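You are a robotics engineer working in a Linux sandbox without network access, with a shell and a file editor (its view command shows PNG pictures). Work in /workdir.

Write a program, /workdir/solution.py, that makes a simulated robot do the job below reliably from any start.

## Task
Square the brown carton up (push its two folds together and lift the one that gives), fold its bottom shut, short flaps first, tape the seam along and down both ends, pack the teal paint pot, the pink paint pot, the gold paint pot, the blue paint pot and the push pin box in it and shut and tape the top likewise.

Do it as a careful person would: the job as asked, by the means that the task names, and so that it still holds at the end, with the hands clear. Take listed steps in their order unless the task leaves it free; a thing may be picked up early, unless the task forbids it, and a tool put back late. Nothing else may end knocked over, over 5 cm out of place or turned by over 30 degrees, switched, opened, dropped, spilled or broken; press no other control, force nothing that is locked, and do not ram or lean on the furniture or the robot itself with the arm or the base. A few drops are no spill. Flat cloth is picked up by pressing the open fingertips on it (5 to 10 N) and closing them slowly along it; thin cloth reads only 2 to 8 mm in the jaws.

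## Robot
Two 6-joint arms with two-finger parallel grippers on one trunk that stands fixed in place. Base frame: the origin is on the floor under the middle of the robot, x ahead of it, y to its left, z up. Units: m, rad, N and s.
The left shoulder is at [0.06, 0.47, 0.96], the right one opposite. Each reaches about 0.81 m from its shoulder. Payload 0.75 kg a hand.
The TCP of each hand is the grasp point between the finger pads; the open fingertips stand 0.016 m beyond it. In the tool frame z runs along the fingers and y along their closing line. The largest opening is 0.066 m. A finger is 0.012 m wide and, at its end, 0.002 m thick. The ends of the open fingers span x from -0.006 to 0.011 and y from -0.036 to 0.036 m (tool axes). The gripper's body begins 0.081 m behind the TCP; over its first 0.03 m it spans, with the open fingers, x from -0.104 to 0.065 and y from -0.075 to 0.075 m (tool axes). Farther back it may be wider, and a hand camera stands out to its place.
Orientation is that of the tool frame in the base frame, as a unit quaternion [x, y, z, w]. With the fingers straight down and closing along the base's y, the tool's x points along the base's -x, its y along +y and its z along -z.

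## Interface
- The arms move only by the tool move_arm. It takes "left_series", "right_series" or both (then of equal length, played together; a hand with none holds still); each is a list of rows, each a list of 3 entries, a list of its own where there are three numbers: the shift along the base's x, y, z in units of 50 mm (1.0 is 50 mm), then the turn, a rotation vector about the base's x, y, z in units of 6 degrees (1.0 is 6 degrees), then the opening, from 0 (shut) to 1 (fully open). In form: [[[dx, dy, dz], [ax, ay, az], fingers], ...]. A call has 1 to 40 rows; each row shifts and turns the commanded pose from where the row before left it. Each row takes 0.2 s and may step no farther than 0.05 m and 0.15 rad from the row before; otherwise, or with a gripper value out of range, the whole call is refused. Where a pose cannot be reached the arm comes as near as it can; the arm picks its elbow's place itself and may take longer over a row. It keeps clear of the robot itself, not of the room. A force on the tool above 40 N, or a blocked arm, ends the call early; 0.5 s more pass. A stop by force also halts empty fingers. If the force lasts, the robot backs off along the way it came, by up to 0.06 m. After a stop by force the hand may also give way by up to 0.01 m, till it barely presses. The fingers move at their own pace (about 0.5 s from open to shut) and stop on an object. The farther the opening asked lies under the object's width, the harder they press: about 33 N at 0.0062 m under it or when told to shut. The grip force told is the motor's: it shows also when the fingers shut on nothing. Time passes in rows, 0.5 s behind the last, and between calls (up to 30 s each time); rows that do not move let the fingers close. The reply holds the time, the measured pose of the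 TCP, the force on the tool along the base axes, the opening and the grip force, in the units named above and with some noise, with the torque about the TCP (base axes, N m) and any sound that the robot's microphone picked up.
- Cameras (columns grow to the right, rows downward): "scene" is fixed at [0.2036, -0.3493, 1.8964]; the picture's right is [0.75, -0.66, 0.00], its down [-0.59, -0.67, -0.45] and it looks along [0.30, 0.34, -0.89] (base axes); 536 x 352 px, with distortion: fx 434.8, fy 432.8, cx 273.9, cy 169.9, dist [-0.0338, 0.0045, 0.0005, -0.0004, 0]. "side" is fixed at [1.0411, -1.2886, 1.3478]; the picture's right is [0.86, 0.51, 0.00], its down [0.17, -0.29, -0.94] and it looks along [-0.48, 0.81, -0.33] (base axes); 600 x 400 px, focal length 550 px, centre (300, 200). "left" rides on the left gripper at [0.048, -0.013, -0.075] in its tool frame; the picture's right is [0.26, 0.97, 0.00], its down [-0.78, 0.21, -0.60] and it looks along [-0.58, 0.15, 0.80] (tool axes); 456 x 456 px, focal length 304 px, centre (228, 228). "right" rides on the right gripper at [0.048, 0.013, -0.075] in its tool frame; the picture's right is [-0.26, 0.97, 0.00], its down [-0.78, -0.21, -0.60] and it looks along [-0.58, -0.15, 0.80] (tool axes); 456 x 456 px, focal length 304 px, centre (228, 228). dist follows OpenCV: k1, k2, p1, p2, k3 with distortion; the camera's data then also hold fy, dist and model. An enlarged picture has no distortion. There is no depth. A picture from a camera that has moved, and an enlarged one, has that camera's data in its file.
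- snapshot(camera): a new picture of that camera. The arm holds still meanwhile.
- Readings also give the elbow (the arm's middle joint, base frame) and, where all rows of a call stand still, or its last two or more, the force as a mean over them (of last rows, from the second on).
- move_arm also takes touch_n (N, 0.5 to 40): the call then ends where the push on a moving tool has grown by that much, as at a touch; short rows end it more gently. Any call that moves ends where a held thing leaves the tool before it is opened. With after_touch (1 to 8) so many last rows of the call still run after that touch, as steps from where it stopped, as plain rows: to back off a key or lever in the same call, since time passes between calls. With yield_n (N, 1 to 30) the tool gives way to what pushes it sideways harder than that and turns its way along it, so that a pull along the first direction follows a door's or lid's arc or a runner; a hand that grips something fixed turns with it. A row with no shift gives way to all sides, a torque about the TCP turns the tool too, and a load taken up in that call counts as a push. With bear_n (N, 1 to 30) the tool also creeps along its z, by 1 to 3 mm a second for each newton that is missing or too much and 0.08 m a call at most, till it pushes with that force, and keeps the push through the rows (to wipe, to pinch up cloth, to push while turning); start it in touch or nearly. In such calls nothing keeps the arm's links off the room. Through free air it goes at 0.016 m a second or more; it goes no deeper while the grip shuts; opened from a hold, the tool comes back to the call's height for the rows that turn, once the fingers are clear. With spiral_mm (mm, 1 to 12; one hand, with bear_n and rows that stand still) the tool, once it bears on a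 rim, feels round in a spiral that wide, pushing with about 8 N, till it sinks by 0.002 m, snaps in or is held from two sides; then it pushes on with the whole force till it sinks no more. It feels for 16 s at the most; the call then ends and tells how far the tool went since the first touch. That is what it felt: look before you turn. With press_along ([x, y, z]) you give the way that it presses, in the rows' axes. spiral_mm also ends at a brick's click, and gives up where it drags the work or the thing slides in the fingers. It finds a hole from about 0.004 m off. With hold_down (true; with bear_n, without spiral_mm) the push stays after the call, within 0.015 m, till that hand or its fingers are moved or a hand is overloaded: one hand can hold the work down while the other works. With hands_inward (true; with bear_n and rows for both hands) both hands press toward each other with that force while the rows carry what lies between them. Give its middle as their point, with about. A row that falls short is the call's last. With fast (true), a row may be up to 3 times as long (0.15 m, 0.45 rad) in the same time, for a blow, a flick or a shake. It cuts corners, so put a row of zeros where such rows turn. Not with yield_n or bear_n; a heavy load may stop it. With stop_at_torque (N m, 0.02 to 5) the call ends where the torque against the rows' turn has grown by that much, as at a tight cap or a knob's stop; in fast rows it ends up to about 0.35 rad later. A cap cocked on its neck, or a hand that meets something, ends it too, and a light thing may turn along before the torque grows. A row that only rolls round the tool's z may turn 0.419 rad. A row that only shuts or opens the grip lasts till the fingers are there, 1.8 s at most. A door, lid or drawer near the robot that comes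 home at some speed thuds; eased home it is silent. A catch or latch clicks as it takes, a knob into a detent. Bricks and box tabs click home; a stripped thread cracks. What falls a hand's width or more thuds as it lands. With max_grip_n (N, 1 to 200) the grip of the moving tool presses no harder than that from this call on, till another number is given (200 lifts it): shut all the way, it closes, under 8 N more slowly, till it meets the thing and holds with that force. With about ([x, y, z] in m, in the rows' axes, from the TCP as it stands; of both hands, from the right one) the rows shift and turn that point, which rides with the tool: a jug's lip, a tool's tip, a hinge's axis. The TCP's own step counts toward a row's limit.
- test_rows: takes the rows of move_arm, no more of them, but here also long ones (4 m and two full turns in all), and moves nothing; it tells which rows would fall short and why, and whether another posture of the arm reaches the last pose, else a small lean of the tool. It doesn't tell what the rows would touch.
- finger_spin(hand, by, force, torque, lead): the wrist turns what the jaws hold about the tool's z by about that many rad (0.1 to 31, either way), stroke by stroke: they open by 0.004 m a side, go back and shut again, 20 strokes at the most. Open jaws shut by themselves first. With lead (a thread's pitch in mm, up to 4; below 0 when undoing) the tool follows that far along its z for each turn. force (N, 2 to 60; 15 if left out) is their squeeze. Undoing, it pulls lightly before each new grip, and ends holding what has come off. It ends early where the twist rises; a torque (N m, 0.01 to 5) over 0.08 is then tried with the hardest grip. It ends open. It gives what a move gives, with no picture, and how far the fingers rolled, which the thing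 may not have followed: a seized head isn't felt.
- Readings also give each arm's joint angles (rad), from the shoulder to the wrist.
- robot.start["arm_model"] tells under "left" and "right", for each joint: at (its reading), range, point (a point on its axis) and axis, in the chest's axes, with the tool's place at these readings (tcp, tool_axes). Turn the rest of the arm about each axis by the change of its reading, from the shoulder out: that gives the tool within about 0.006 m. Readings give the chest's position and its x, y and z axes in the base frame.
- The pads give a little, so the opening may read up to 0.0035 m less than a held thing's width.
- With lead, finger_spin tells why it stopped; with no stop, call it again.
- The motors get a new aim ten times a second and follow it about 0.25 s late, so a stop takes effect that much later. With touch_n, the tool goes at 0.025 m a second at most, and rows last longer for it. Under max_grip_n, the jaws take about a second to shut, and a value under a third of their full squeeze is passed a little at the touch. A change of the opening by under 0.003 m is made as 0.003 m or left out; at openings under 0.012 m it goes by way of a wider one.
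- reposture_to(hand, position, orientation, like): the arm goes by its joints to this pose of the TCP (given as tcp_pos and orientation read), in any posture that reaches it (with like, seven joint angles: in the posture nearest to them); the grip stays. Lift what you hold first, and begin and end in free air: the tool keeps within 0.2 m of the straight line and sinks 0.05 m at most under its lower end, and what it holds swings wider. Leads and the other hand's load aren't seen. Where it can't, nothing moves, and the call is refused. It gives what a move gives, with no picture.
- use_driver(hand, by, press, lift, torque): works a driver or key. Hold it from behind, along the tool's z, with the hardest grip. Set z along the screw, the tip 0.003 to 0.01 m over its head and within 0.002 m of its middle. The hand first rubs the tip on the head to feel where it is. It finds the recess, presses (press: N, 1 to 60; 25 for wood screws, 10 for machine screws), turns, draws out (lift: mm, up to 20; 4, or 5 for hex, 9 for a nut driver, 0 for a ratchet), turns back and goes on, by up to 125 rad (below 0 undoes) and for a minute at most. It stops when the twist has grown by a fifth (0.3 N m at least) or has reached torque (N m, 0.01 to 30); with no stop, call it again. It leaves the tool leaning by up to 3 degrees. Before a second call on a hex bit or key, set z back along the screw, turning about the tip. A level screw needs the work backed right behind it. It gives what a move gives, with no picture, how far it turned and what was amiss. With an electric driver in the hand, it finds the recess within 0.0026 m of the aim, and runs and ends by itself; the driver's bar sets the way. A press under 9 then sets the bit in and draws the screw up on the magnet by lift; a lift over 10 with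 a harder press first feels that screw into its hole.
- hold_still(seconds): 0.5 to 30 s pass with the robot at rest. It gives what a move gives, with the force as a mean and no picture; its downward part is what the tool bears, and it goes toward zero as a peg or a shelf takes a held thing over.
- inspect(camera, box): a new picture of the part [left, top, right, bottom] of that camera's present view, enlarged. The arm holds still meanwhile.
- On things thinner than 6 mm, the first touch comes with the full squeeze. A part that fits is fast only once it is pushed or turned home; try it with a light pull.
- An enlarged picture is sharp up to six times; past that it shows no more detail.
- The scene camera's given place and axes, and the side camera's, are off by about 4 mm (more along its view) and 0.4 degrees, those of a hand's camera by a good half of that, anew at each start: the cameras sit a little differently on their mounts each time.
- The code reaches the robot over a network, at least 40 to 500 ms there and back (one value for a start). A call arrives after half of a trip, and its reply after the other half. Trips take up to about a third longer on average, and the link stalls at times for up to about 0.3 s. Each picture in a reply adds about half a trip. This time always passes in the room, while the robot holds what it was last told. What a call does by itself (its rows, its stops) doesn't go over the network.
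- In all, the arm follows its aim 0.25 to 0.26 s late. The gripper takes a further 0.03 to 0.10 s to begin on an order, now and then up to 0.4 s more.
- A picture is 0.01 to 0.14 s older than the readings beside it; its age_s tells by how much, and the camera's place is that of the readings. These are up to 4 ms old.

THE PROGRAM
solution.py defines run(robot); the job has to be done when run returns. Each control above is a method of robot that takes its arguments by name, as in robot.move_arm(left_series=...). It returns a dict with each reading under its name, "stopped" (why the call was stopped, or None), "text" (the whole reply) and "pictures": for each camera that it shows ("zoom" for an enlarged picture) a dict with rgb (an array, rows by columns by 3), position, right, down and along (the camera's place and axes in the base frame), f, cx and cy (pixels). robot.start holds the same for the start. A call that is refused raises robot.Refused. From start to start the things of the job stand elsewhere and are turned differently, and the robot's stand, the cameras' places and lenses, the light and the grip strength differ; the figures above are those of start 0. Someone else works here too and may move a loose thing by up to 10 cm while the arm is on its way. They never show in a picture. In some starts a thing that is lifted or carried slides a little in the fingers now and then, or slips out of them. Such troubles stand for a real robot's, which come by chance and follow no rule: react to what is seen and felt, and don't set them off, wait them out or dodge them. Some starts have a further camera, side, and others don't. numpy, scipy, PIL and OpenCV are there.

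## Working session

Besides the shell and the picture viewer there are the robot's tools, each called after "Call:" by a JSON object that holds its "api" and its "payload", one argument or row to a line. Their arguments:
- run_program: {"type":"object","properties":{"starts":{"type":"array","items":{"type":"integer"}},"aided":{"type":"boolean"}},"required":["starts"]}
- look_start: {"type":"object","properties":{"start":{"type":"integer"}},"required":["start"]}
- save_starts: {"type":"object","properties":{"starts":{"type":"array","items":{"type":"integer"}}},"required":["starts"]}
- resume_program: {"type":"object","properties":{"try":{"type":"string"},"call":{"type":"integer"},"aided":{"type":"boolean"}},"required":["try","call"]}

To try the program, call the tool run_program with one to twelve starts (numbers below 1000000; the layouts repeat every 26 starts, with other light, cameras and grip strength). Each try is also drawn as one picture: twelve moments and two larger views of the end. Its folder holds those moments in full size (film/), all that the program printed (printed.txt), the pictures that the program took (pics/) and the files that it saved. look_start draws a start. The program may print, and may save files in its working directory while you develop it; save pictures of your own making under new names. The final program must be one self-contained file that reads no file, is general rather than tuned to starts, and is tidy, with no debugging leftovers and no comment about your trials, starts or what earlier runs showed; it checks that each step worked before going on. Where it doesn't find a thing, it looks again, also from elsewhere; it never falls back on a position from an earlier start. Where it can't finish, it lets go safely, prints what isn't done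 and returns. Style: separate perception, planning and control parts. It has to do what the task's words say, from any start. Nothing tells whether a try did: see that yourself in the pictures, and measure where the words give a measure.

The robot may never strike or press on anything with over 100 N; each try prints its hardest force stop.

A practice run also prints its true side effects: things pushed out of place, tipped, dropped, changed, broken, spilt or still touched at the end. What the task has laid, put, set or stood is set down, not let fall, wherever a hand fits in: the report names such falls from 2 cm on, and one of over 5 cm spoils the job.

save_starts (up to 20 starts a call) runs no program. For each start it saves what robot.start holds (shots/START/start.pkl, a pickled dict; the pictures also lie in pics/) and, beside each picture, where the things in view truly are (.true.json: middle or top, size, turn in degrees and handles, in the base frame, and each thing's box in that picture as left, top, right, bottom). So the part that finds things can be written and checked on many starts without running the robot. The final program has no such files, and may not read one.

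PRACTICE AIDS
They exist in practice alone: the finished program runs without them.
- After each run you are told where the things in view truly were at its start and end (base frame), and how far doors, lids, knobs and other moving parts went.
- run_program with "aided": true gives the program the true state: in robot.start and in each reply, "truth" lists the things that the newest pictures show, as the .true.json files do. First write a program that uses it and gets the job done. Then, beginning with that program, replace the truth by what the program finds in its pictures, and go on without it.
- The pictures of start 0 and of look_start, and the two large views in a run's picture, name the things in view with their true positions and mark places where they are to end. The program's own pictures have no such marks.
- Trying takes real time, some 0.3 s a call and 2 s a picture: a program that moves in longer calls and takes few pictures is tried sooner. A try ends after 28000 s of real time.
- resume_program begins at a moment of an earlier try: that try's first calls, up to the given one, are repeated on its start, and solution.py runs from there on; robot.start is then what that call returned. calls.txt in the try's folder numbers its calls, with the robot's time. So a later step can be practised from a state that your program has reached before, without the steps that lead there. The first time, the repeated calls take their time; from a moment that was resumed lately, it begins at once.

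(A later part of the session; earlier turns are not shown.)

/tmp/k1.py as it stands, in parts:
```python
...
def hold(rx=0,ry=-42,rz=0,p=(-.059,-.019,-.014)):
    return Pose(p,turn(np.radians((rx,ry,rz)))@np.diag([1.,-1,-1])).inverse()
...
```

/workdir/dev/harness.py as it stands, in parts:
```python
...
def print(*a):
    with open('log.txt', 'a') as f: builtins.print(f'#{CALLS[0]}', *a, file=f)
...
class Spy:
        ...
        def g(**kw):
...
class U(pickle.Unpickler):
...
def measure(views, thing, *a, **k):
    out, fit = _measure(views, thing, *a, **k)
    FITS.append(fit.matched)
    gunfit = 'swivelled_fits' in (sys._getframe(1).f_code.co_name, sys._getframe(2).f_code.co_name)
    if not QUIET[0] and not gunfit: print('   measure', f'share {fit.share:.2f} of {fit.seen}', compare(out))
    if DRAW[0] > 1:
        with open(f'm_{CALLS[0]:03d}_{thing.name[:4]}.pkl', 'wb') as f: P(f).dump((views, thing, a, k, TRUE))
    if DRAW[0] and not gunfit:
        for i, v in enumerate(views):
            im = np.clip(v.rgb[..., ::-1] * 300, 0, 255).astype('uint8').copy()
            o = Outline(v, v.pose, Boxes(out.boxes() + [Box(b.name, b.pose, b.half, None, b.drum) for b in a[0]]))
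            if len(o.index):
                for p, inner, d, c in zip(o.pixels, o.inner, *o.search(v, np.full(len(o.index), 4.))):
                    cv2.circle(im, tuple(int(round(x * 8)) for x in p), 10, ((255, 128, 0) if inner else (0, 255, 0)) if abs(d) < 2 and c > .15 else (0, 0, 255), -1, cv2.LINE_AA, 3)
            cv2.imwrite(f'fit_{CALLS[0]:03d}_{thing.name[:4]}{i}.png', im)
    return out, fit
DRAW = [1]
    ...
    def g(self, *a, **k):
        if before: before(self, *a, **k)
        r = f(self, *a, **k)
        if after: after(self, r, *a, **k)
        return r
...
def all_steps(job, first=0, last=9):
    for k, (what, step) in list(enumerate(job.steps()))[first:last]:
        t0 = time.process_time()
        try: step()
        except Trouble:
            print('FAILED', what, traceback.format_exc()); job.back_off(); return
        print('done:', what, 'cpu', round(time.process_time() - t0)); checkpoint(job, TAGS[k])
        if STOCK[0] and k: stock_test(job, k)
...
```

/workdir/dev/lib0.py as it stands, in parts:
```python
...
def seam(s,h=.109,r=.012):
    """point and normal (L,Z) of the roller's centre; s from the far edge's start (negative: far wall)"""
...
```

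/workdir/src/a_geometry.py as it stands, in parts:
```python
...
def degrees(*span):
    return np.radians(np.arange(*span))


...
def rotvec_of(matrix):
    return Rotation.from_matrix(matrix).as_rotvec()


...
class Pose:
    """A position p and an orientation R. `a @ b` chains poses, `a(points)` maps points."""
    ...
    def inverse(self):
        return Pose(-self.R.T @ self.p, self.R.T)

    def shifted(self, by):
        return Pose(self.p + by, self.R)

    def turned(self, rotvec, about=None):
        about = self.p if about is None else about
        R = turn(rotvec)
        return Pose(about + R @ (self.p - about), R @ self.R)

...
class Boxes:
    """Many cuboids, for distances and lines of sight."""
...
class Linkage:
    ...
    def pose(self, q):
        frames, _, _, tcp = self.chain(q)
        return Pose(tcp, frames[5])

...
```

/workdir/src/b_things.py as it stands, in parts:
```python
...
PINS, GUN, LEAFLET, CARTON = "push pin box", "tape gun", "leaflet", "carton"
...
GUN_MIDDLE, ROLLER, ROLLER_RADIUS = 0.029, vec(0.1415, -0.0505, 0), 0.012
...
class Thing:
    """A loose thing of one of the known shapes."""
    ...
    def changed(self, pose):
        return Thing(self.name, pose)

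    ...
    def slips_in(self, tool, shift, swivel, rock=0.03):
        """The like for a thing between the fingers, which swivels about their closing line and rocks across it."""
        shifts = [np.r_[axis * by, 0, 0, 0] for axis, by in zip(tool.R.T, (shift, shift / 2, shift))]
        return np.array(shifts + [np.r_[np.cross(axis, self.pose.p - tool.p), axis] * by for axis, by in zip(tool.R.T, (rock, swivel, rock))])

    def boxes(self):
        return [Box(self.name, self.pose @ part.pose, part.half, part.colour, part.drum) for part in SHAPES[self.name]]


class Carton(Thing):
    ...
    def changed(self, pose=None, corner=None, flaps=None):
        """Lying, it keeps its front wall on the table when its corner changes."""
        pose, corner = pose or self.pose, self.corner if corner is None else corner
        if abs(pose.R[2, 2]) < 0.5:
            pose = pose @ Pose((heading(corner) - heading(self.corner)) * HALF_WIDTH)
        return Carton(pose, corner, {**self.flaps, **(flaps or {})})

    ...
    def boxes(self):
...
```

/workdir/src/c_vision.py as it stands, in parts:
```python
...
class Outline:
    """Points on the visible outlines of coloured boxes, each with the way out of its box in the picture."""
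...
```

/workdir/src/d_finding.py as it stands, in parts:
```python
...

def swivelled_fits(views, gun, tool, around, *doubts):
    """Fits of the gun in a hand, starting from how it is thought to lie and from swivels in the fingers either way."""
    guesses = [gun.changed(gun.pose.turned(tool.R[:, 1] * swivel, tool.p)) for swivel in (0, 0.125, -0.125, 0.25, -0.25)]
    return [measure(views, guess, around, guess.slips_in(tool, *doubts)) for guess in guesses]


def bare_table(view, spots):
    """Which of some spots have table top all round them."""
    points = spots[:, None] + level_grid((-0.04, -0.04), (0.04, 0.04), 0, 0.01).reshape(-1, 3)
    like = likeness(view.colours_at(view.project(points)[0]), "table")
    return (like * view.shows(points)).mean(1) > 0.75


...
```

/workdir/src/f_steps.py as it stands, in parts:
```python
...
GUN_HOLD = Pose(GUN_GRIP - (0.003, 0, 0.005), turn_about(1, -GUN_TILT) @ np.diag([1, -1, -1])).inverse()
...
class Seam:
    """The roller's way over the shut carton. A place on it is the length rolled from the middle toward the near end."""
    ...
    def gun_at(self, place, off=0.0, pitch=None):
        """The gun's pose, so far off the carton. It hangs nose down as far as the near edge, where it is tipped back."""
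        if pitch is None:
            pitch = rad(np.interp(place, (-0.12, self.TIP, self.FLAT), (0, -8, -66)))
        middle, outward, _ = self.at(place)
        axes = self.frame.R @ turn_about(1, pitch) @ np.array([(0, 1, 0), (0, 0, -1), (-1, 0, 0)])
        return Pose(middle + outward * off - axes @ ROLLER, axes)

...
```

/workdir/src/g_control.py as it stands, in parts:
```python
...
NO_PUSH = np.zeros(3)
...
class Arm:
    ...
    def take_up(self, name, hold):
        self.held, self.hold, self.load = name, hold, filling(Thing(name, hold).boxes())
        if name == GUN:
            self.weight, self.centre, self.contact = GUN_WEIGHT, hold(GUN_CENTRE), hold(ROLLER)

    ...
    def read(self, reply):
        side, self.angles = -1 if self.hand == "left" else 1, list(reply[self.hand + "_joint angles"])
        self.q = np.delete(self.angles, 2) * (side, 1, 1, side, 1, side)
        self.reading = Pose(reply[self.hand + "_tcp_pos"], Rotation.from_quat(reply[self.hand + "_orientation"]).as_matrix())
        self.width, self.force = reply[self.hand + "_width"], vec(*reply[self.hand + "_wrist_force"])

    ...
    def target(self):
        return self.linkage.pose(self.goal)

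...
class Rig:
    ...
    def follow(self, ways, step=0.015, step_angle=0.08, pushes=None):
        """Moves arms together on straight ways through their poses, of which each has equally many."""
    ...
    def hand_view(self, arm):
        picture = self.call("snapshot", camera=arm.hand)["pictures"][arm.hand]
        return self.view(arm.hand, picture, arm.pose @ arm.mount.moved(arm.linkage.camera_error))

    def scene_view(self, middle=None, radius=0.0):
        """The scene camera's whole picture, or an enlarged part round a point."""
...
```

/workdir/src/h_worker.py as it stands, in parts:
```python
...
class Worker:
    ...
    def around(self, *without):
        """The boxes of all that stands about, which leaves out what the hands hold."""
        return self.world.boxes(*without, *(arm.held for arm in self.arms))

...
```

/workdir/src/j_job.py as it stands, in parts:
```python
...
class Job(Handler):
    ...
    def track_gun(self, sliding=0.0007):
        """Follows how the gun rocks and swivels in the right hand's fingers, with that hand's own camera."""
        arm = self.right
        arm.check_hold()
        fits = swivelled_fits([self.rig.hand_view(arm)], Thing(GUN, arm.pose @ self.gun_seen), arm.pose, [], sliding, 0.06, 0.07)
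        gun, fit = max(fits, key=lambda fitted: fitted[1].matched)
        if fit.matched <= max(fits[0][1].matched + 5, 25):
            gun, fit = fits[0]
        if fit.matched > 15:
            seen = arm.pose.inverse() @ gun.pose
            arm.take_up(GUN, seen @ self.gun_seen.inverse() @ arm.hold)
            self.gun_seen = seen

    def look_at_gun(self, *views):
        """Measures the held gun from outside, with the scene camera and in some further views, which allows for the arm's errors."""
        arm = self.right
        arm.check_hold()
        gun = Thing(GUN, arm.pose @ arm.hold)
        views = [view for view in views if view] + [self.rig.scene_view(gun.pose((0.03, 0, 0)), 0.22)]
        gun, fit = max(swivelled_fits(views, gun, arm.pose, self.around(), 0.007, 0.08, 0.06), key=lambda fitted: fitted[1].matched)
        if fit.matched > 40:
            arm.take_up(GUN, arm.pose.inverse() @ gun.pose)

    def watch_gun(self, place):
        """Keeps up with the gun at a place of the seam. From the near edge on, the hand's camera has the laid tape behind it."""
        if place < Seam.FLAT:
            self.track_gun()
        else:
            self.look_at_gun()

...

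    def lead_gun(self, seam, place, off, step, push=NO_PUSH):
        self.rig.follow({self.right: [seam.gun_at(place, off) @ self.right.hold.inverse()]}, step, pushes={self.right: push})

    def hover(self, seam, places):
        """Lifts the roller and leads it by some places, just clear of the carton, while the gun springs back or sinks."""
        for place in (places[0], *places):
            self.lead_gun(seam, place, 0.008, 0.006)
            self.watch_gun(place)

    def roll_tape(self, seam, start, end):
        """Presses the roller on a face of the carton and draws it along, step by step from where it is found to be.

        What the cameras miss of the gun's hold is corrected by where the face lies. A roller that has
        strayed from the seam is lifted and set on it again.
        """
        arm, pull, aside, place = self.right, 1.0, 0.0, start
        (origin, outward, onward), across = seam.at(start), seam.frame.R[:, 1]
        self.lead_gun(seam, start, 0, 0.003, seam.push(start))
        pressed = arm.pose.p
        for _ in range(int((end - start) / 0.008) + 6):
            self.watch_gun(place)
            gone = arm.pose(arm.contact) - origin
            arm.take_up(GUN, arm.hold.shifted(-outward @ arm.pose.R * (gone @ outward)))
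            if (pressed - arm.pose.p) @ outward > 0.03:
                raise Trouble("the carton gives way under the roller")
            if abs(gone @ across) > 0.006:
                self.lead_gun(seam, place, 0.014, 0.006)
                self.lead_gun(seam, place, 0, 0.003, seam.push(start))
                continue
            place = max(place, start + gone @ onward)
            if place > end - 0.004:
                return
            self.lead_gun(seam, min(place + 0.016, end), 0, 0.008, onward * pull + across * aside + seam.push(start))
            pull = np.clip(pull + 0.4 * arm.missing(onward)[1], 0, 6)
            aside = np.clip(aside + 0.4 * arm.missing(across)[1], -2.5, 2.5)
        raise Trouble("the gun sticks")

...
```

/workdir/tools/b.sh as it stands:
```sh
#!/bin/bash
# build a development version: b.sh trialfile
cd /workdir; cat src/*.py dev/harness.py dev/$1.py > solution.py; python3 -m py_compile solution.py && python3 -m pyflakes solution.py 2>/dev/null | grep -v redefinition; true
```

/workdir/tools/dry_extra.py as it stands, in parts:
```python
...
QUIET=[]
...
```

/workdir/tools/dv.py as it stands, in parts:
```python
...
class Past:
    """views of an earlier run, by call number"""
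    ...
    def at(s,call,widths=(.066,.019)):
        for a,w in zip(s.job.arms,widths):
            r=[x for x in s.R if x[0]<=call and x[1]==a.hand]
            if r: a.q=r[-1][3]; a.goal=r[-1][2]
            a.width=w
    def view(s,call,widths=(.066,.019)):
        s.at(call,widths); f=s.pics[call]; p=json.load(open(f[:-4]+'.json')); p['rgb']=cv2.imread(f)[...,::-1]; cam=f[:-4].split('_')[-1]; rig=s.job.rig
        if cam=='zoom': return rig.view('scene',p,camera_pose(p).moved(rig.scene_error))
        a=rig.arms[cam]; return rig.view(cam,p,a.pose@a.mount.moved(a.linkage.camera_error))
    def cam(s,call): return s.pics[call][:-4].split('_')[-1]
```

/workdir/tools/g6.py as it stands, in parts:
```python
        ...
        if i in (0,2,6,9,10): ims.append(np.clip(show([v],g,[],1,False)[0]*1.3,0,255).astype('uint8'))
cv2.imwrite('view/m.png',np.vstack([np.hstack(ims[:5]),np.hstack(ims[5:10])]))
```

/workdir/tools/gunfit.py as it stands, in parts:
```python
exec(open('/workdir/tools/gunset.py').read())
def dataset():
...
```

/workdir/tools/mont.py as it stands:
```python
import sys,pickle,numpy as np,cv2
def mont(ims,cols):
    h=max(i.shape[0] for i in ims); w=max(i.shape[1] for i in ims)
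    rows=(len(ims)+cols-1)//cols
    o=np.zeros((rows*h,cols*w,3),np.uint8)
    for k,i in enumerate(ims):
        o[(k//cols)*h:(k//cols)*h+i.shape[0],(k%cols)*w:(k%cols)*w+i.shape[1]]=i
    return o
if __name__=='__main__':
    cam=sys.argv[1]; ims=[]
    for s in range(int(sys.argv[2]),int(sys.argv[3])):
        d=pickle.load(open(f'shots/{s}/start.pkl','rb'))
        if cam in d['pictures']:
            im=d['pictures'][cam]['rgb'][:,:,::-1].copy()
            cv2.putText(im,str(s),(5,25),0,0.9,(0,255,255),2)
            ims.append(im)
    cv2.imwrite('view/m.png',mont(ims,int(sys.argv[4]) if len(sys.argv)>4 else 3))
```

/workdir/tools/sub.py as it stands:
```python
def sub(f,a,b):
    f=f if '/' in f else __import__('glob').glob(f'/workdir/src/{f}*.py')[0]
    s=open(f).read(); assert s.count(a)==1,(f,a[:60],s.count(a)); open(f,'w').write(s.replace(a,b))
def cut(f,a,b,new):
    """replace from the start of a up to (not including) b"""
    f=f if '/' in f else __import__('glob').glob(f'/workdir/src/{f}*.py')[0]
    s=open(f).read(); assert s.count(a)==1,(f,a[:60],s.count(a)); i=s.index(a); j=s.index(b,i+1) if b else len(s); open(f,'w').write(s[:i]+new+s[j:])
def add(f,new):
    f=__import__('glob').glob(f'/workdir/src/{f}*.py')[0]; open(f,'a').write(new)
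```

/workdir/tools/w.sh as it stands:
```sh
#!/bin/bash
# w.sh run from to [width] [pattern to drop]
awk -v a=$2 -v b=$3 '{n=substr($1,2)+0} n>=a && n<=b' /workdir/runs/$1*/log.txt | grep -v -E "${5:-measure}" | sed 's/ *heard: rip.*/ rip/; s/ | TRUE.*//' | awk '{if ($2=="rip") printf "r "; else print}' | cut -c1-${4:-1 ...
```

```bash
cd /workdir && cat > /tmp/g1.py <<'E'
exec(open('/workdir/tools/gunfit.py').read())
D=dataset(); rng=np.random.default_rng(1); R=[]
for L in D:
    v=copy.copy(L['V']['zoom']); v.rgb=np.float32(v.rgb)
    tool=L['tool']; true=tool@L['true']
    for i in range(2):
        p=true.turned(tool.R@(rng.normal(0,.03),(rng.normal(0,.03),rng.choice([-1,1])*rng.uniform(.08,.2))[i],rng.normal(0,.03)),tool.p).shifted(rng.normal(0,.003,3))
        F=swivelled_fits([v],Thing(GUN,p),tool,L['around'],.007,.08,.06)
        lat=[(L['frame'].inverse()(g.pose(ROLLER))-L['frame'].inverse()(true(ROLLER)))[1]*1e3 for g,f in F]; m=[f.matched for g,f in F]
        b=int(np.argmax(m)); riv=max([mm for mm,l in zip(m,lat) if abs(l-lat[b])>8] or [0])
        R.append((L['kind'],m[b],riv,F[b][1].seen,lat[b],L['run'],L['call']))
for k in range(4):
    r=[x for x in R if x[0]==k]; e=np.array([x[4] for x in r]); m=np.array([x[1] for x in r])
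    print(k,len(r),'matched min/med/max',m.min(),np.median(m),m.max(),'err mean %.1f rms %.1f'%(e.mean(),np.sqrt((e**2).mean())))
    print('    bad:',[(x[1],x[2],round(x[4])) for x in r if abs(x[4])>7])
    print('    low ok:',[(x[1],x[2],round(x[4])) for x in r if abs(x[4])<=7 and x[1]<45])
E
time OMP_NUM_THREADS=1 python3 /tmp/g1.py
```

```text
0 46 matched min/med/max 3 33.5 48 err mean 1.2 rms 4.9
    bad: [(34, 8, 10), (35, 10, 11), (3, 3, 22)]
    low ok: [(34, 16, 1), (33, 5, 1), (25, 8, -1), (25, 6, -1), (18, 5, 4), (18, 8, 1), (38, 3, -5), (41, 6, -5), (20, 6, -2), (44, 12, -1), (40, 31, 2), (41, 30, 2), (41, 15, 1), (38, 2, 2), (41, 10, -4), (41, 15, -4), (41, 11, -3), (44, 7, -3), (41, 12, -4), (32, 5, -1), (26, 12, -2), (34, 7, -2), (35, 7, -1), (17, 8, 0), (21, 6, -4), (24, 0, 3), (24, 5, -2), (36, 23, 2), (40, 6, 4), (34, 4, 4), (27, 13, 2), (18, 10, 3), (19, 7, 3), (12, 8, 6), (30, 9, 3), (27, 5, 3), (25, 12, 4), (29, 6, 0), (33, 12, 5), (31, 9, 4)]
1 44 matched min/med/max 1 18.5 50 err mean -2.9 rms 10.3
    bad: [(7, 3, 9), (4, 4, -11), (34, 10, -7), (18, 7, -13), (8, 6, -37), (7, 5, -8), (2, 1, -23), (8, 6, -8), (8, 8, 14), (1, 1, 28), (17, 8, -8), (3, 3, -21), (3, 3, -13), (5, 4, -20)]
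    low ok: [(18, 7, 2), (19, 10, 4), (7, 4, -1), (6, 5, -3), (15, 6, -6), (2, 0, -5), (42, 20, 2), (42, 6, 2), (36, 2, -7), (43, 9, 0), (40, 14, 0), (40, 21, 0), (32, 12, -1), (39, 17, -1), (9, 3, -2), (40, 14, 0), (38, 6, 1), (31, 14, 1), (32, 5, 0), (3, 0, -7), (9, 9, 2), (8, 4, -3)]
2 40 matched min/med/max 28 93.5 108 err mean -2.5 rms 4.4
    bad: [(57, 36, -7), (28, 23, -15), (102, 7, -8)]
    low ok: [(33, 10, 3), (33, 23, 2), (33, 19, 2)]
3 40 matched min/med/max 28 85.0 107 err mean -1.0 rms 3.3
    bad: [(46, 11, -8), (52, 11, -8), (77, 56, 8)]
    low ok: [(41, 13, -1), (43, 26, 1), (43, 17, -4), (28, 20, 2), (32, 17, 5)]
real	0m31.853s
user	0m30.754s
sys	0m0.245s
```

```bash
cd /workdir && sed -n '/class Past/,$p' tools/dv.py | cut -c1-200; cat > /tmp/g2.py <<'E'
exec(open('/workdir/tools/gunset.py').read())
def replay(run,a,b,multi=True):
    P=Past(run,'bottom'); seen=GUN_HOLD; T={}
    for l in P.log:
        m=re.match(r'#(\d+)\s+tape .*\| T (\S+ \S+ \S+) .* sw (\S+)',l)
        if m: T[int(m.group(1))]=m.group(2)+' sw '+m.group(3)
    for c in sorted(P.pics):
        if a<=c<=b and P.cam(c)=='right':
            v=P.view(c); P.at(c); tool=P.job.right.pose
            F=swivelled_fits([v],Thing(GUN,tool@seen),tool,[],.004 if c<a+2 else .0007,.06,.07)
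            sw=[math.degrees(rotvec_of((g.pose.inverse()@tool).R@np.diag([1.,-1,-1]))[1]) for g,f in F]
            k=int(np.argmax([f.matched for g,f in F])); k=k if F[k][1].matched>max(F[0][1].matched+5,25) else 0
            if k or F[0][1].matched<30 or VERB: print(c,' '.join(f'{f.matched}/{f.seen}@{s:.0f}' for (g,f),s in zip(F,sw)),'->',k,'|',T.get(c-1,''))
            if not multi: k=0
            if F[k][1].matched>15: seen=tool.inverse()@F[k][0].pose
VERB=1
replay('141_start57',336,420,False)
E
time OMP_NUM_THREADS=1 python3 /tmp/g2.py
```

```text
class Past:
    """views of an earlier run, by call number"""
    def __init__(s,run,tag='surveyed'):
        s.d=sorted(glob.glob(f'/workdir/runs/{run}*'))[0]; s.job,s.T=load(run,f'cp_{tag}_*'); s.R=pickle.load(open(s.d+'/rec.pkl','rb'))
        calls=[l.split() for l in open(s.d+'/calls.txt')]; calls=[int(c[0]) for c in calls if c and c[-1] in('snapshot','inspect')]
        pics=sorted((f for f in glob.glob(s.d+'/pics/*.png') if not f.split('/')[-1].startswith('000')),key=lambda f:int(f.split('/')[-1].split('_')[0]))
        s.pics=dict(zip(calls[-len(pics):],pics)); s.log=open(s.d+'/log.txt').read().split('\n')
    def at(s,call,widths=(.066,.019)):
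        for a,w in zip(s.job.arms,widths):
            r=[x for x in s.R if x[0]<=call and x[1]==a.hand]
            if r: a.q=r[-1][3]; a.goal=r[-1][2]
            a.width=w
    def view(s,call,widths=(.066,.019)):
        s.at(call,widths); f=s.pics[call]; p=json.load(open(f[:-4]+'.json')); p['rgb']=cv2.imread(f)[...,::-1]; cam=f[:-4].split('_')[-1]; rig=s.job.rig
        if cam=='zoom': return rig.view('scene',p,camera_pose(p).moved(rig.scene_error))
        a=rig.arms[cam]; return rig.view(cam,p,a.pose@a.mount.moved(a.linkage.camera_error))
    def cam(s,call): return s.pics[call][:-4].split('_')[-1]
336 34/55@-42 28/53@-36 31/55@-49 21/50@-28 25/59@-56 -> 0 | 
340 33/57@-42 31/53@-36 38/55@-49 23/50@-28 33/60@-56 -> 0 | 
353 36/56@-42 29/54@-36 38/55@-49 23/52@-28 27/60@-56 -> 0 | 129 1 -67 sw 1.0/-0.5
355 38/58@-43 31/54@-36 38/55@-49 23/51@-28 27/60@-56 -> 0 | 126 2 -66 sw 1.2/-0.2
357 38/55@-43 21/51@-36 33/55@-48 18/50@-29 22/61@-57 -> 0 | 125 -3 -62 sw 0.3/-0.2
359 38/55@-43 27/51@-36 32/55@-50 19/51@-29 19/60@-57 -> 0 | 123 -5 -37 sw 0.2/0.3
361 36/54@-42 25/52@-36 28/55@-49 28/51@-29 19/61@-56 -> 0 | 124 -4 -23 sw 0.1/0.6
363 37/53@-41 35/53@-36 27/56@-49 24/47@-28 17/59@-56 -> 0 | 122 -3 -6 sw 0.2/0.6
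365 24/53@-41 27/49@-34 25/55@-48 25/46@-27 23/59@-54 -> 0 | 122 7 2 sw 2.8/0.5
367 38/53@-40 30/50@-34 27/54@-48 25/45@-27 24/59@-54 -> 0 | 125 3 2 sw 2.1/0.4
369 36/53@-40 31/54@-35 39/59@-47 24/45@-26 23/59@-54 -> 0 | 129 2 7 sw 2.0/-0.3
371 37/53@-40 32/53@-34 39/59@-47 23/45@-26 22/59@-54 -> 0 | 116 3 12 sw 1.9/-0.2
373 36/52@-40 33/54@-34 36/59@-47 23/45@-26 23/59@-54 -> 0 | 105 5 13 sw 2.1/-0.3
375 36/52@-40 30/52@-34 36/59@-46 24/45@-26 18/59@-54 -> 0 | 97 3 14 sw 2.2/-0.2
377 35/52@-40 30/51@-34 37/59@-46 24/45@-26 21/58@-54 -> 0 | 87 8 15 sw 2.9/-0.3
379 28/54@-40 35/52@-33 28/57@-47 26/49@-26 27/57@-53 -> 1 | 73 -2 12 sw 0.0/0.1
382 32/54@-39 30/49@-32 35/59@-46 31/48@-26 26/57@-54 -> 0 | 83 10 12 sw 4.0/0.3
385 30/54@-39 25/49@-33 31/59@-46 35/49@-25 31/58@-53 -> 0 | 86 28 14 sw 8.1/0.3
387 32/54@-39 28/50@-33 36/59@-46 31/50@-25 30/58@-53 -> 0 | 71 20 13 sw 7.0/0.3
389 29/54@-38 23/51@-32 29/58@-45 30/51@-24 29/58@-52 -> 0 | 55 17 12 sw 6.2/0.4
394 32/53@-38 25/50@-32 32/58@-45 28/50@-24 29/57@-52 -> 0 | 
403 30/53@-38 29/49@-31 36/55@-45 29/48@-23 32/57@-52 -> 2 | 52 2 29 sw 2.2/1.0
405 30/53@-38 30/49@-31 35/56@-45 30/48@-23 31/58@-52 -> 0 | 52 2 23 sw 0.8/0.2
407 35/53@-38 31/50@-31 35/56@-44 31/48@-23 33/58@-52 -> 0 | 53 -4 12 sw -0.8/0.5
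409 34/53@-38 33/53@-31 35/56@-44 29/49@-23 33/58@-51 -> 0 | 35 -7 12 sw -1.0/-0.1
411 35/53@-38 34/52@-31 35/56@-44 29/49@-23 35/58@-52 -> 0 | 21 -7 12 sw -0.9/-0.0
413 35/53@-37 31/52@-31 34/55@-44 29/49@-23 32/55@-51 -> 0 | 4 -3 12 sw -1.0/0.1
416 33/53@-37 28/50@-31 33/55@-44 29/49@-23 32/55@-51 -> 0 | 17 -27 14 sw -8.0/0.0
418 33/53@-37 27/49@-31 33/56@-44 29/51@-22 28/54@-51 -> 0 | -4 -37 14 sw -10.0/0.1
420 29/51@-37 29/48@-31 31/56@-44 26/52@-23 24/54@-51 -> 0 | -23 -50 15 sw -14.1/-0.1
real	0m6.248s
user	0m5.841s
sys	0m0.119s
```

```bash
cd /workdir && cat > /tmp/g3.py <<'E'
exec(open('/workdir/tools/gunset.py').read())
P=Past('141_start57','bottom'); ims=[]
for c,sw in ((340,-42),(394,-32.4),(413,-32),(420,-18),(567,-27),(357,-42)):
    v=P.view(c); P.at(c); tool=P.job.right.pose
    g=Thing(GUN,tool@GUN_HOLD); g=g.changed(g.pose.turned(tool.R[:,1]*rad(sw+42),tool.p))
    im=cv2.imread(P.pics[c]).copy()
    o=Outline(v,v.pose,Boxes(g.boxes()))
    if c in (340,394):
        for p in o.pixels: cv2.circle(im,tuple(int(round(x*8)) for x in p),10,(0,255,0),-1,cv2.LINE_AA,3)
    cv2.putText(im,str(c),(5,20),0,.7,(0,0,255),2); ims.append(im)
cv2.imwrite('view/m.png',np.vstack([np.hstack(ims[:3]),np.hstack(ims[3:])]))
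E
OMP_NUM_THREADS=1 python3 /tmp/g3.py
```

```text
(no output)
```

View /workdir/view/m.png

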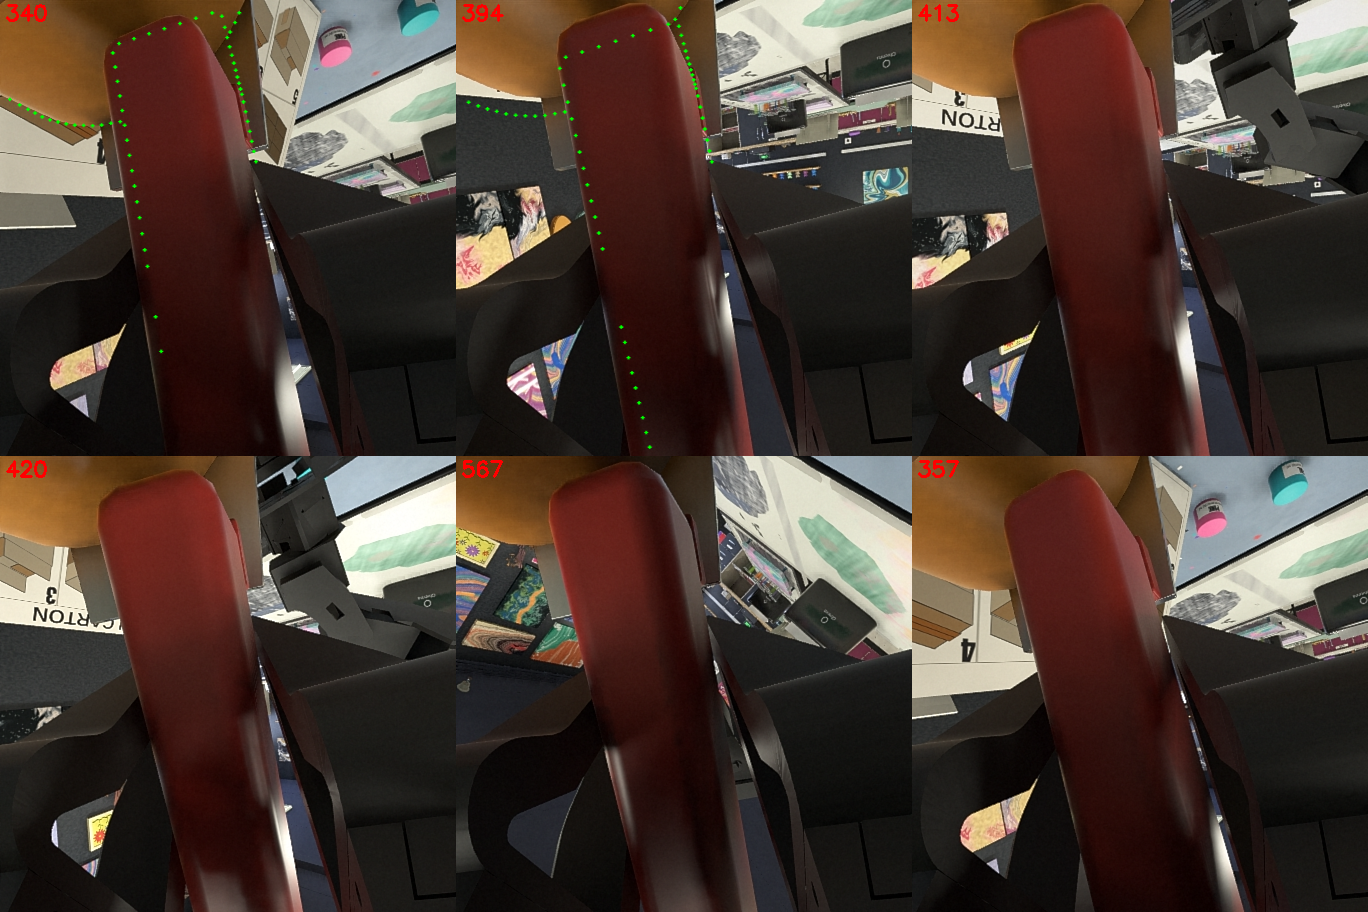

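```bash
cd /workdir && tools/w.sh 138_start57 370 412 125 | grep -v -E "^#[0-9]+ +track" | tail -19; cat > /tmp/g3.py <<'E'
exec(open('/workdir/tools/gunset.py').read())
import sys
P=Past('138_start57','bottom'); print([(c,P.cam(c)[0]) for c in sorted(P.pics) if 385<c<412])
E
OMP_NUM_THREADS=1 python3 /tmp/g3.py
```

```text
#370      tape 103 2 17 19 | T 106 10 11 psi -4 C 421 -49 -31 sw 3.3/-0.0 grip 16/16
#372      tape 96 2 18 19 | T 98 10 13 psi -4 C 421 -49 -31 sw 3.4/-0.0 grip 16/16
#374      tape 86 2 19 19 | T 89 11 12 psi -4 C 421 -49 -31 sw 3.5/0.1 grip 16/16
r #376      tape 89 7 17 19 | T 86 11 12 psi -3 C 421 -49 -31 sw 3.2/1.1 grip 17/17
r #378      tape 69 -0 13 19 | T 69 9 12 psi -4 C 421 -49 -31 sw 3.2/-0.1 grip 15/14
r #380      tape 54 1 12 19 | T 55 9 12 psi -5 C 421 -49 -31 sw 3.3/0.0 grip 14/14
#387 gun seen None | hold -61.6 -15.5 -21.6 rot 5.8 -38.3 -3.4 EST -63.1 -25.1 -20.3 rot 3.2 -36.5 0.2
#393 > set_roller   
r #394      tape 50 1 23 19 | T 54 3 23 psi -5 C 421 -49 -31 sw 2.4/0.5 grip 12/13
#396      tape 50 1 24 19 | T 53 4 23 psi -5 C 421 -49 -31 sw 2.4/0.6 grip 12/13
r #398      tape 53 4 12 19 | T 52 -0 12 psi -4 C 421 -49 -31 sw 0.4/0.5 grip 15/16
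r #400      tape 32 -0 12 19 | T 35 -1 12 psi -6 C 421 -49 -31 sw 0.5/-0.0 grip 13/14
r #402      tape 17 -0 12 19 | T 20 -3 12 psi -7 C 421 -49 -31 sw 0.7/-0.1 grip 12/14
r #404      tape 1 -0 10 19 | T 3 -3 12 psi -7 C 421 -49 -31 sw 0.7/-0.1 grip 12/14
r #406      tape -15 1 12 19 | T -12 -2 11 psi -7 C 421 -49 -31 sw 0.6/-0.0 grip 13/15
r #408      tape -31 -0 12 19 | T -29 -1 12 psi -8 C 421 -49 -31 sw 0.5/-0.3 grip 13/15
r #410      tape -48 -2 9 19 | T -47 -0 12 psi -8 C 421 -49 -31 sw 0.9/-0.7 grip 14/15
r #412      tape -69 2 12 19 | T -66 1 12 psi -9 C 421 -49 -31 sw 0.7/0.3 grip 15/15
[(386, 'r'), (387, 'z'), (392, 'l'), (393, 'z'), (395, 'r'), (397, 'r'), (399, 'r'), (401, 'r'), (403, 'r'), (405, 'r'), (407, 'r'), (409, 'r'), (411, 'r')]
```

```bash
cd /workdir && tools/w.sh 138_start57 413 446 125 | grep -v -E "^#[0-9]+ +track" | tail -19; cat > /tmp/g3.py <<'E'
exec(open('/workdir/tools/gunset.py').read())
import sys
P=Past('138_start57','bottom'); C=[c for c in sorted(P.pics) if 412<c<446 and P.cam(c)=='right']; print(C); ims=[]
for c in [C[0]]+C[-9:]:
    im=cv2.imread(P.pics[c])[:300,:330].copy()
    cv2.putText(im,str(c),(5,290),0,.7,(0,255,255),2); ims.append(im)
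cv2.imwrite('view/m.png',np.vstack([np.hstack(ims[:5]),np.hstack(ims[5:])]))
E
OMP_NUM_THREADS=1 python3 /tmp/g3.py
```

```text
r #414      tape -85 1 12 19 | T -80 0 12 psi -11 C 421 -49 -31 sw 1.0/0.0 grip 14/15
#416      tape -93 0 12 19 | T -88 0 12 psi -11 C 421 -49 -31 sw 0.8/-0.0 grip 14/14
r #418      tape -93 2 20 19 | T -90 5 20 psi -11 C 421 -49 -31 sw 1.8/0.2 grip 16/16
#420      tape -93 4 21 19 | T -90 6 22 psi -10 C 421 -49 -31 sw 2.1/0.3 grip 16/17
#422      tape -98 1 22 19 | T -104 7 20 psi -22 C 421 -49 -31 sw 2.8/0.1 grip 14/14
#424      tape -102 2 19 19 | T -101 6 19 psi -38 C 421 -49 -31 sw 2.5/0.3 grip 14/15
#426      tape -105 1 21 19 | T -103 8 21 psi -53 C 421 -49 -31 sw 3.5/0.3 grip 13/14
#428      tape -109 1 23 19 | T -107 9 25 psi -68 C 421 -49 -31 sw 3.7/0.3 grip 13/14
#431 gun seen None | hold -61.6 -17.9 -21.3 rot 5.1 -27.3 1.0 EST -59.5 -23.8 -16.8 rot 3.1 -24.4 5.2
#431 > set_roller   
#432      tape -111 1 20 19 | T -103 5 23 psi -69 C 421 -49 -31 sw 3.0/0.3 grip 11/14
#434      tape -111 1 20 19 | T -101 5 24 psi -69 C 421 -49 -31 sw 2.8/0.4 grip 11/14
#436      tape -123 0 16 19 | T -115 5 19 psi -69 C 421 -49 -31 sw 3.1/0.2 grip 10/13
#438      tape -128 1 1 19 | T -120 4 4 psi -69 C 421 -49 -31 sw 2.7/0.2 grip 11/15
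#440      tape -130 2 -7 19 | T -121 6 -4 psi -69 C 421 -49 -31 sw 3.1/0.5 grip 11/14
#442      tape -130 1 -18 19 | T -123 4 -16 psi -68 C 421 -49 -31 sw 2.8/0.5 grip 10/13
r #444      tape -121 -0 -22 20 | T -123 -26 -30 psi -66 C 421 -49 -31 sw -7.3/-0.0 grip 8/14
#446      tape -121 -0 -33 20 | T -124 -25 -40 psi -65 C 421 -49 -31 sw -7.4/-0.1 grip 9/14
[413, 415, 417, 419, 421, 423, 425, 427, 429, 430, 433, 435, 437, 439, 441, 443, 445]
```

View /workdir/view/m.png

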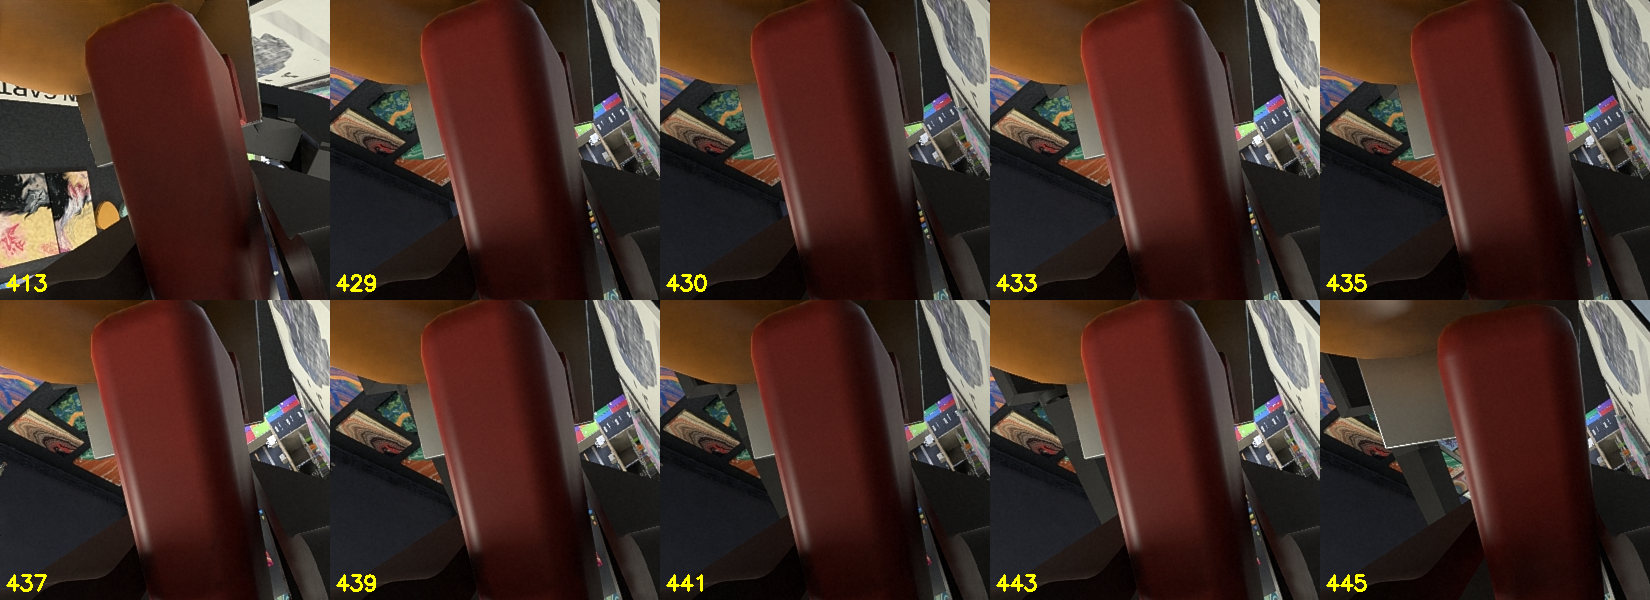

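```bash
cd /workdir && cp -r src old/src_146 && grep -n -A12 "def track_gun" old/src_138/j_job.py | cut -c1-160; PYTHONPATH=tools python3 - <<'E'
from sub import *
cut('j','        fits = swivelled_fits([self.rig.hand_view(arm)]','        if fit.matched > 15:','''        gun = Thing(GUN, arm.pose @ self.gun_seen)
        gun, fit = measure([self.rig.hand_view(arm)], gun, [], gun.slips_in(arm.pose, sliding, 0.06, 0.07))
''')
cut('j','        gun = Thing(GUN, arm.pose @ arm.hold)\n        views = [view for','    def watch_gun','''        gun = Thing(GUN, arm.pose @ arm.hold)
        views = [view for view in views if view] + [self.rig.scene_view(gun.pose((0.03, 0, 0)), 0.22)]
        gun, fit = measure_held(views, gun, arm.pose, self.around())
        if fit.matched > 22:
            arm.take_up(GUN, arm.pose.inverse() @ gun.pose)

''')
cut('d','def swivelled_fits','def bare_table','''def measure_held(views, gun, tool, around):
    """Fits the gun in a hand to views from outside, starting from how it is thought to lie and from swivels either way."""
    guesses = [gun.changed(gun.pose.turned(tool.R[:, 1] * swivel, tool.p)) for swivel in (0, 0.125, -0.125, 0.25, -0.25)]
    fits = [measure(views, guess, around, guess.slips_in(tool, 0.007, 0.08, 0.06)) for guess in guesses]
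    return max(fits, key=lambda fitted: fitted[1].matched)


''')
cut('j','    def lead_gun','    def hover','''    def lead_gun(self, seam, place, off, step, push=NO_PUSH):
        """Takes the roller to a place. On the near end the hand does not turn after the gun, which would only give way further."""
        arm, gun = self.right, seam.gun_at(place, off)
        axes = gun.R @ arm.hold.R.T if place < Seam.WALL else arm.target.R
        self.rig.follow({arm: [Pose(gun(ROLLER) - axes @ arm.contact, axes)]}, step, pushes={arm: push})

''')
sub('j','''        What the cameras miss of the gun's hold is corrected by where the face lies. A roller that has
        strayed from the seam is lifted and set on it again.
''','''        What the cameras miss of the gun's hold is corrected by where the face lies. On the near end the gun
        may jump in the fingers; the roller is then lifted and set on the seam again.
''')
sub('j','            if abs(gone @ across) > 0.006:','            if place > Seam.WALL and abs(gone @ across) > 0.007:')
sub('/workdir/dev/harness.py',"gunfit = 'swivelled_fits' in (sys._getframe(1).f_code.co_name, sys._getframe(2).f_code.co_name)","gunfit = {'measure_held', 'track_gun'} & {sys._getframe(1).f_code.co_name, sys._getframe(2).f_code.co_name}")
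E
cat > dev/t.py <<'E'
RESUME=[('141_start57','bottom'),('138_start53','bottom'),('138_start55','bottom'),('138_start56','bottom'),('138_start59','bottom'),('138_start65','bottom')]
def trial(job):
    DRAW[0]=0; QUIET[0]=1
    all_steps(job,3,4)
E
tools/b.sh t; ls runs/138_start5{5,6}/cp_bottom*; grep -n "wobble" tools/dry2.py; grep -n "glance" tools/dry2.py | cut -c1-200
```

```text
377:    def track_gun(self, sliding=0.0007):
378-        """Follows how the gun rocks and swivels in the right hand's fingers, with that hand's own camera."""
379-        arm = self.right
380-        arm.check_hold()
381-        view, last = self.rig.hand_view(arm), arm.pose @ self.gun_seen
382-        guesses = [Thing(GUN, last.turned(arm.pose.R[:, 1] * swivel, arm.pose.p)) for swivel in (0, 0.13, -0.13, 0.26, -0.26)]
383-        fits = [measure([view], guess, [], guess.slips_in(arm.pose, sliding, 0.06, 0.07)) for guess in guesses]
384-        gun, fit = max(fits, key=lambda fitted: fitted[1].matched)
385-        if fit.matched <= max(fits[0][1].matched + 5, 25):
386-            gun, fit = fits[0]
387-        if fit.matched > 15:
388-            seen = arm.pose.inverse() @ gun.pose
389-            arm.take_up(GUN, seen @ self.gun_seen.inverse() @ arm.hold)
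runs/138_start55/cp_bottom_287.pkl
runs/138_start56/cp_bottom_288.pkl
```

Call:
{"api": "resume_program", "payload": {
  "try": "141_start57",
  "call": 314,
  "aided": true
}}

```text
start 57: the program ran to its end; ended at 1423 s after 387 calls; force stops 0; side effects: none; picture: runs/147_start57/film.png
truly, at the start (base frame, m): brown carton middle [0.475, 0.01, 0.742], turned -105.0 degrees; teal paint pot middle [0.556, 0.215, 0.76], turned -73.0 degrees; brown carton inside top [0.434, 0.021, 0.818], turned -105.0 degrees; pink paint pot middle [0.674, 0.346, 0.76], turned -45.0 degrees; gold paint pot middle [0.657, -0.217, 0.76], turned -73.0 degrees; blue paint pot middle [0.7, -0.296, 0.76], turned -94.0 degrees; push pin box middle [0.381, 0.287, 0.757], turned -58.0 degrees; brown carton back bottom flap middle [0.352, -0.111, 0.751], turned to 0.0 degrees (shut 90.0, open 0.0); brown carton right bottom flap middle [0.348, -0.142, 0.744], turned to -0.0 degrees (shut 90.0, open 0.0); brown carton back wall middle [0.435, -0.134, 0.751], turned to 178.0 degrees (shut 90.0, open 0.0); brown carton front bottom flap middle [0.392, 0.033, 0.742], turned to 0.0 degrees (shut 90.0, open 0.0); brown carton back top flap middle [0.518, -0.157, 0.751], turned to 0.0 degrees (shut 90.0, open 0.0); brown carton left bottom flap middle [0.404, 0.061, 0.748], turned to 0.0 degrees (shut 90.0, open 0.0); brown carton left wall middle [0.483, 0.039, 0.748], turned to 2.0 degrees (shut 90.0, open 0.0); brown carton front top flap middle [0.558, -0.013, 0.742], turned to 0.0 degrees (shut 90.0, open 0.0); brown carton left top flap middle [0.563, 0.017, 0.748], turned to 0.0 degrees (shut 90.0, open 0.0)
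truly, at the end (base frame, m): brown carton middle [0.384, -0.118, 0.864], turned -31.0 degrees; teal paint pot middle [0.551, 0.381, 0.76], turned -73.0 degrees; brown carton inside top [0.424, -0.052, 0.906], turned -31.0 degrees; pink paint pot middle [0.674, 0.346, 0.76], turned -45.0 degrees; gold paint pot middle [0.657, -0.217, 0.76], turned -73.0 degrees; blue paint pot middle [0.7, -0.296, 0.76], turned -94.0 degrees; push pin box middle [0.325, 0.356, 0.757], turned -57.0 degrees; red tape gun middle [0.542, -0.441, 0.769], turned 22.0 degrees
truly, parts that move: brown carton back bottom flap turns from 90 (shut) to 0 (open) degrees: 0 at the start, -3.4 to 90.3 on the way, 90.3 at the end; brown carton right bottom flap turns from 90 (shut) to 0 (open) degrees: -0 at the start, -0.5 to 137.7 on the way, 90 at the end; brown carton back wall turns from 90 (shut) to 0 (open) degrees: 178 at the start, 90.1 to 178 on the way, 91.5 at the end; brown carton front bottom flap turns from 90 (shut) to 0 (open) degrees: 0 at the start, -1 to 90.3 on the way, 90.1 at the end; brown carton back top flap turns from 90 (shut) to 0 (open) degrees: 0 at the start, -0.1 to 1.6 on the way, 1.6 at the end; brown carton left bottom flap turns from 90 (shut) to 0 (open) degrees: 0 at the start, 0 to 137 on the way, 90 at the end; brown carton left wall turns from 90 (shut) to 0 (open) degrees: 2 at the start, 2 to 89.9 on the way, 88.5 at the end; brown carton front top flap turns from 90 (shut) to 0 (open) degrees: 0 at the start, 0 to 4.5 on the way, 0.9 at the end
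```

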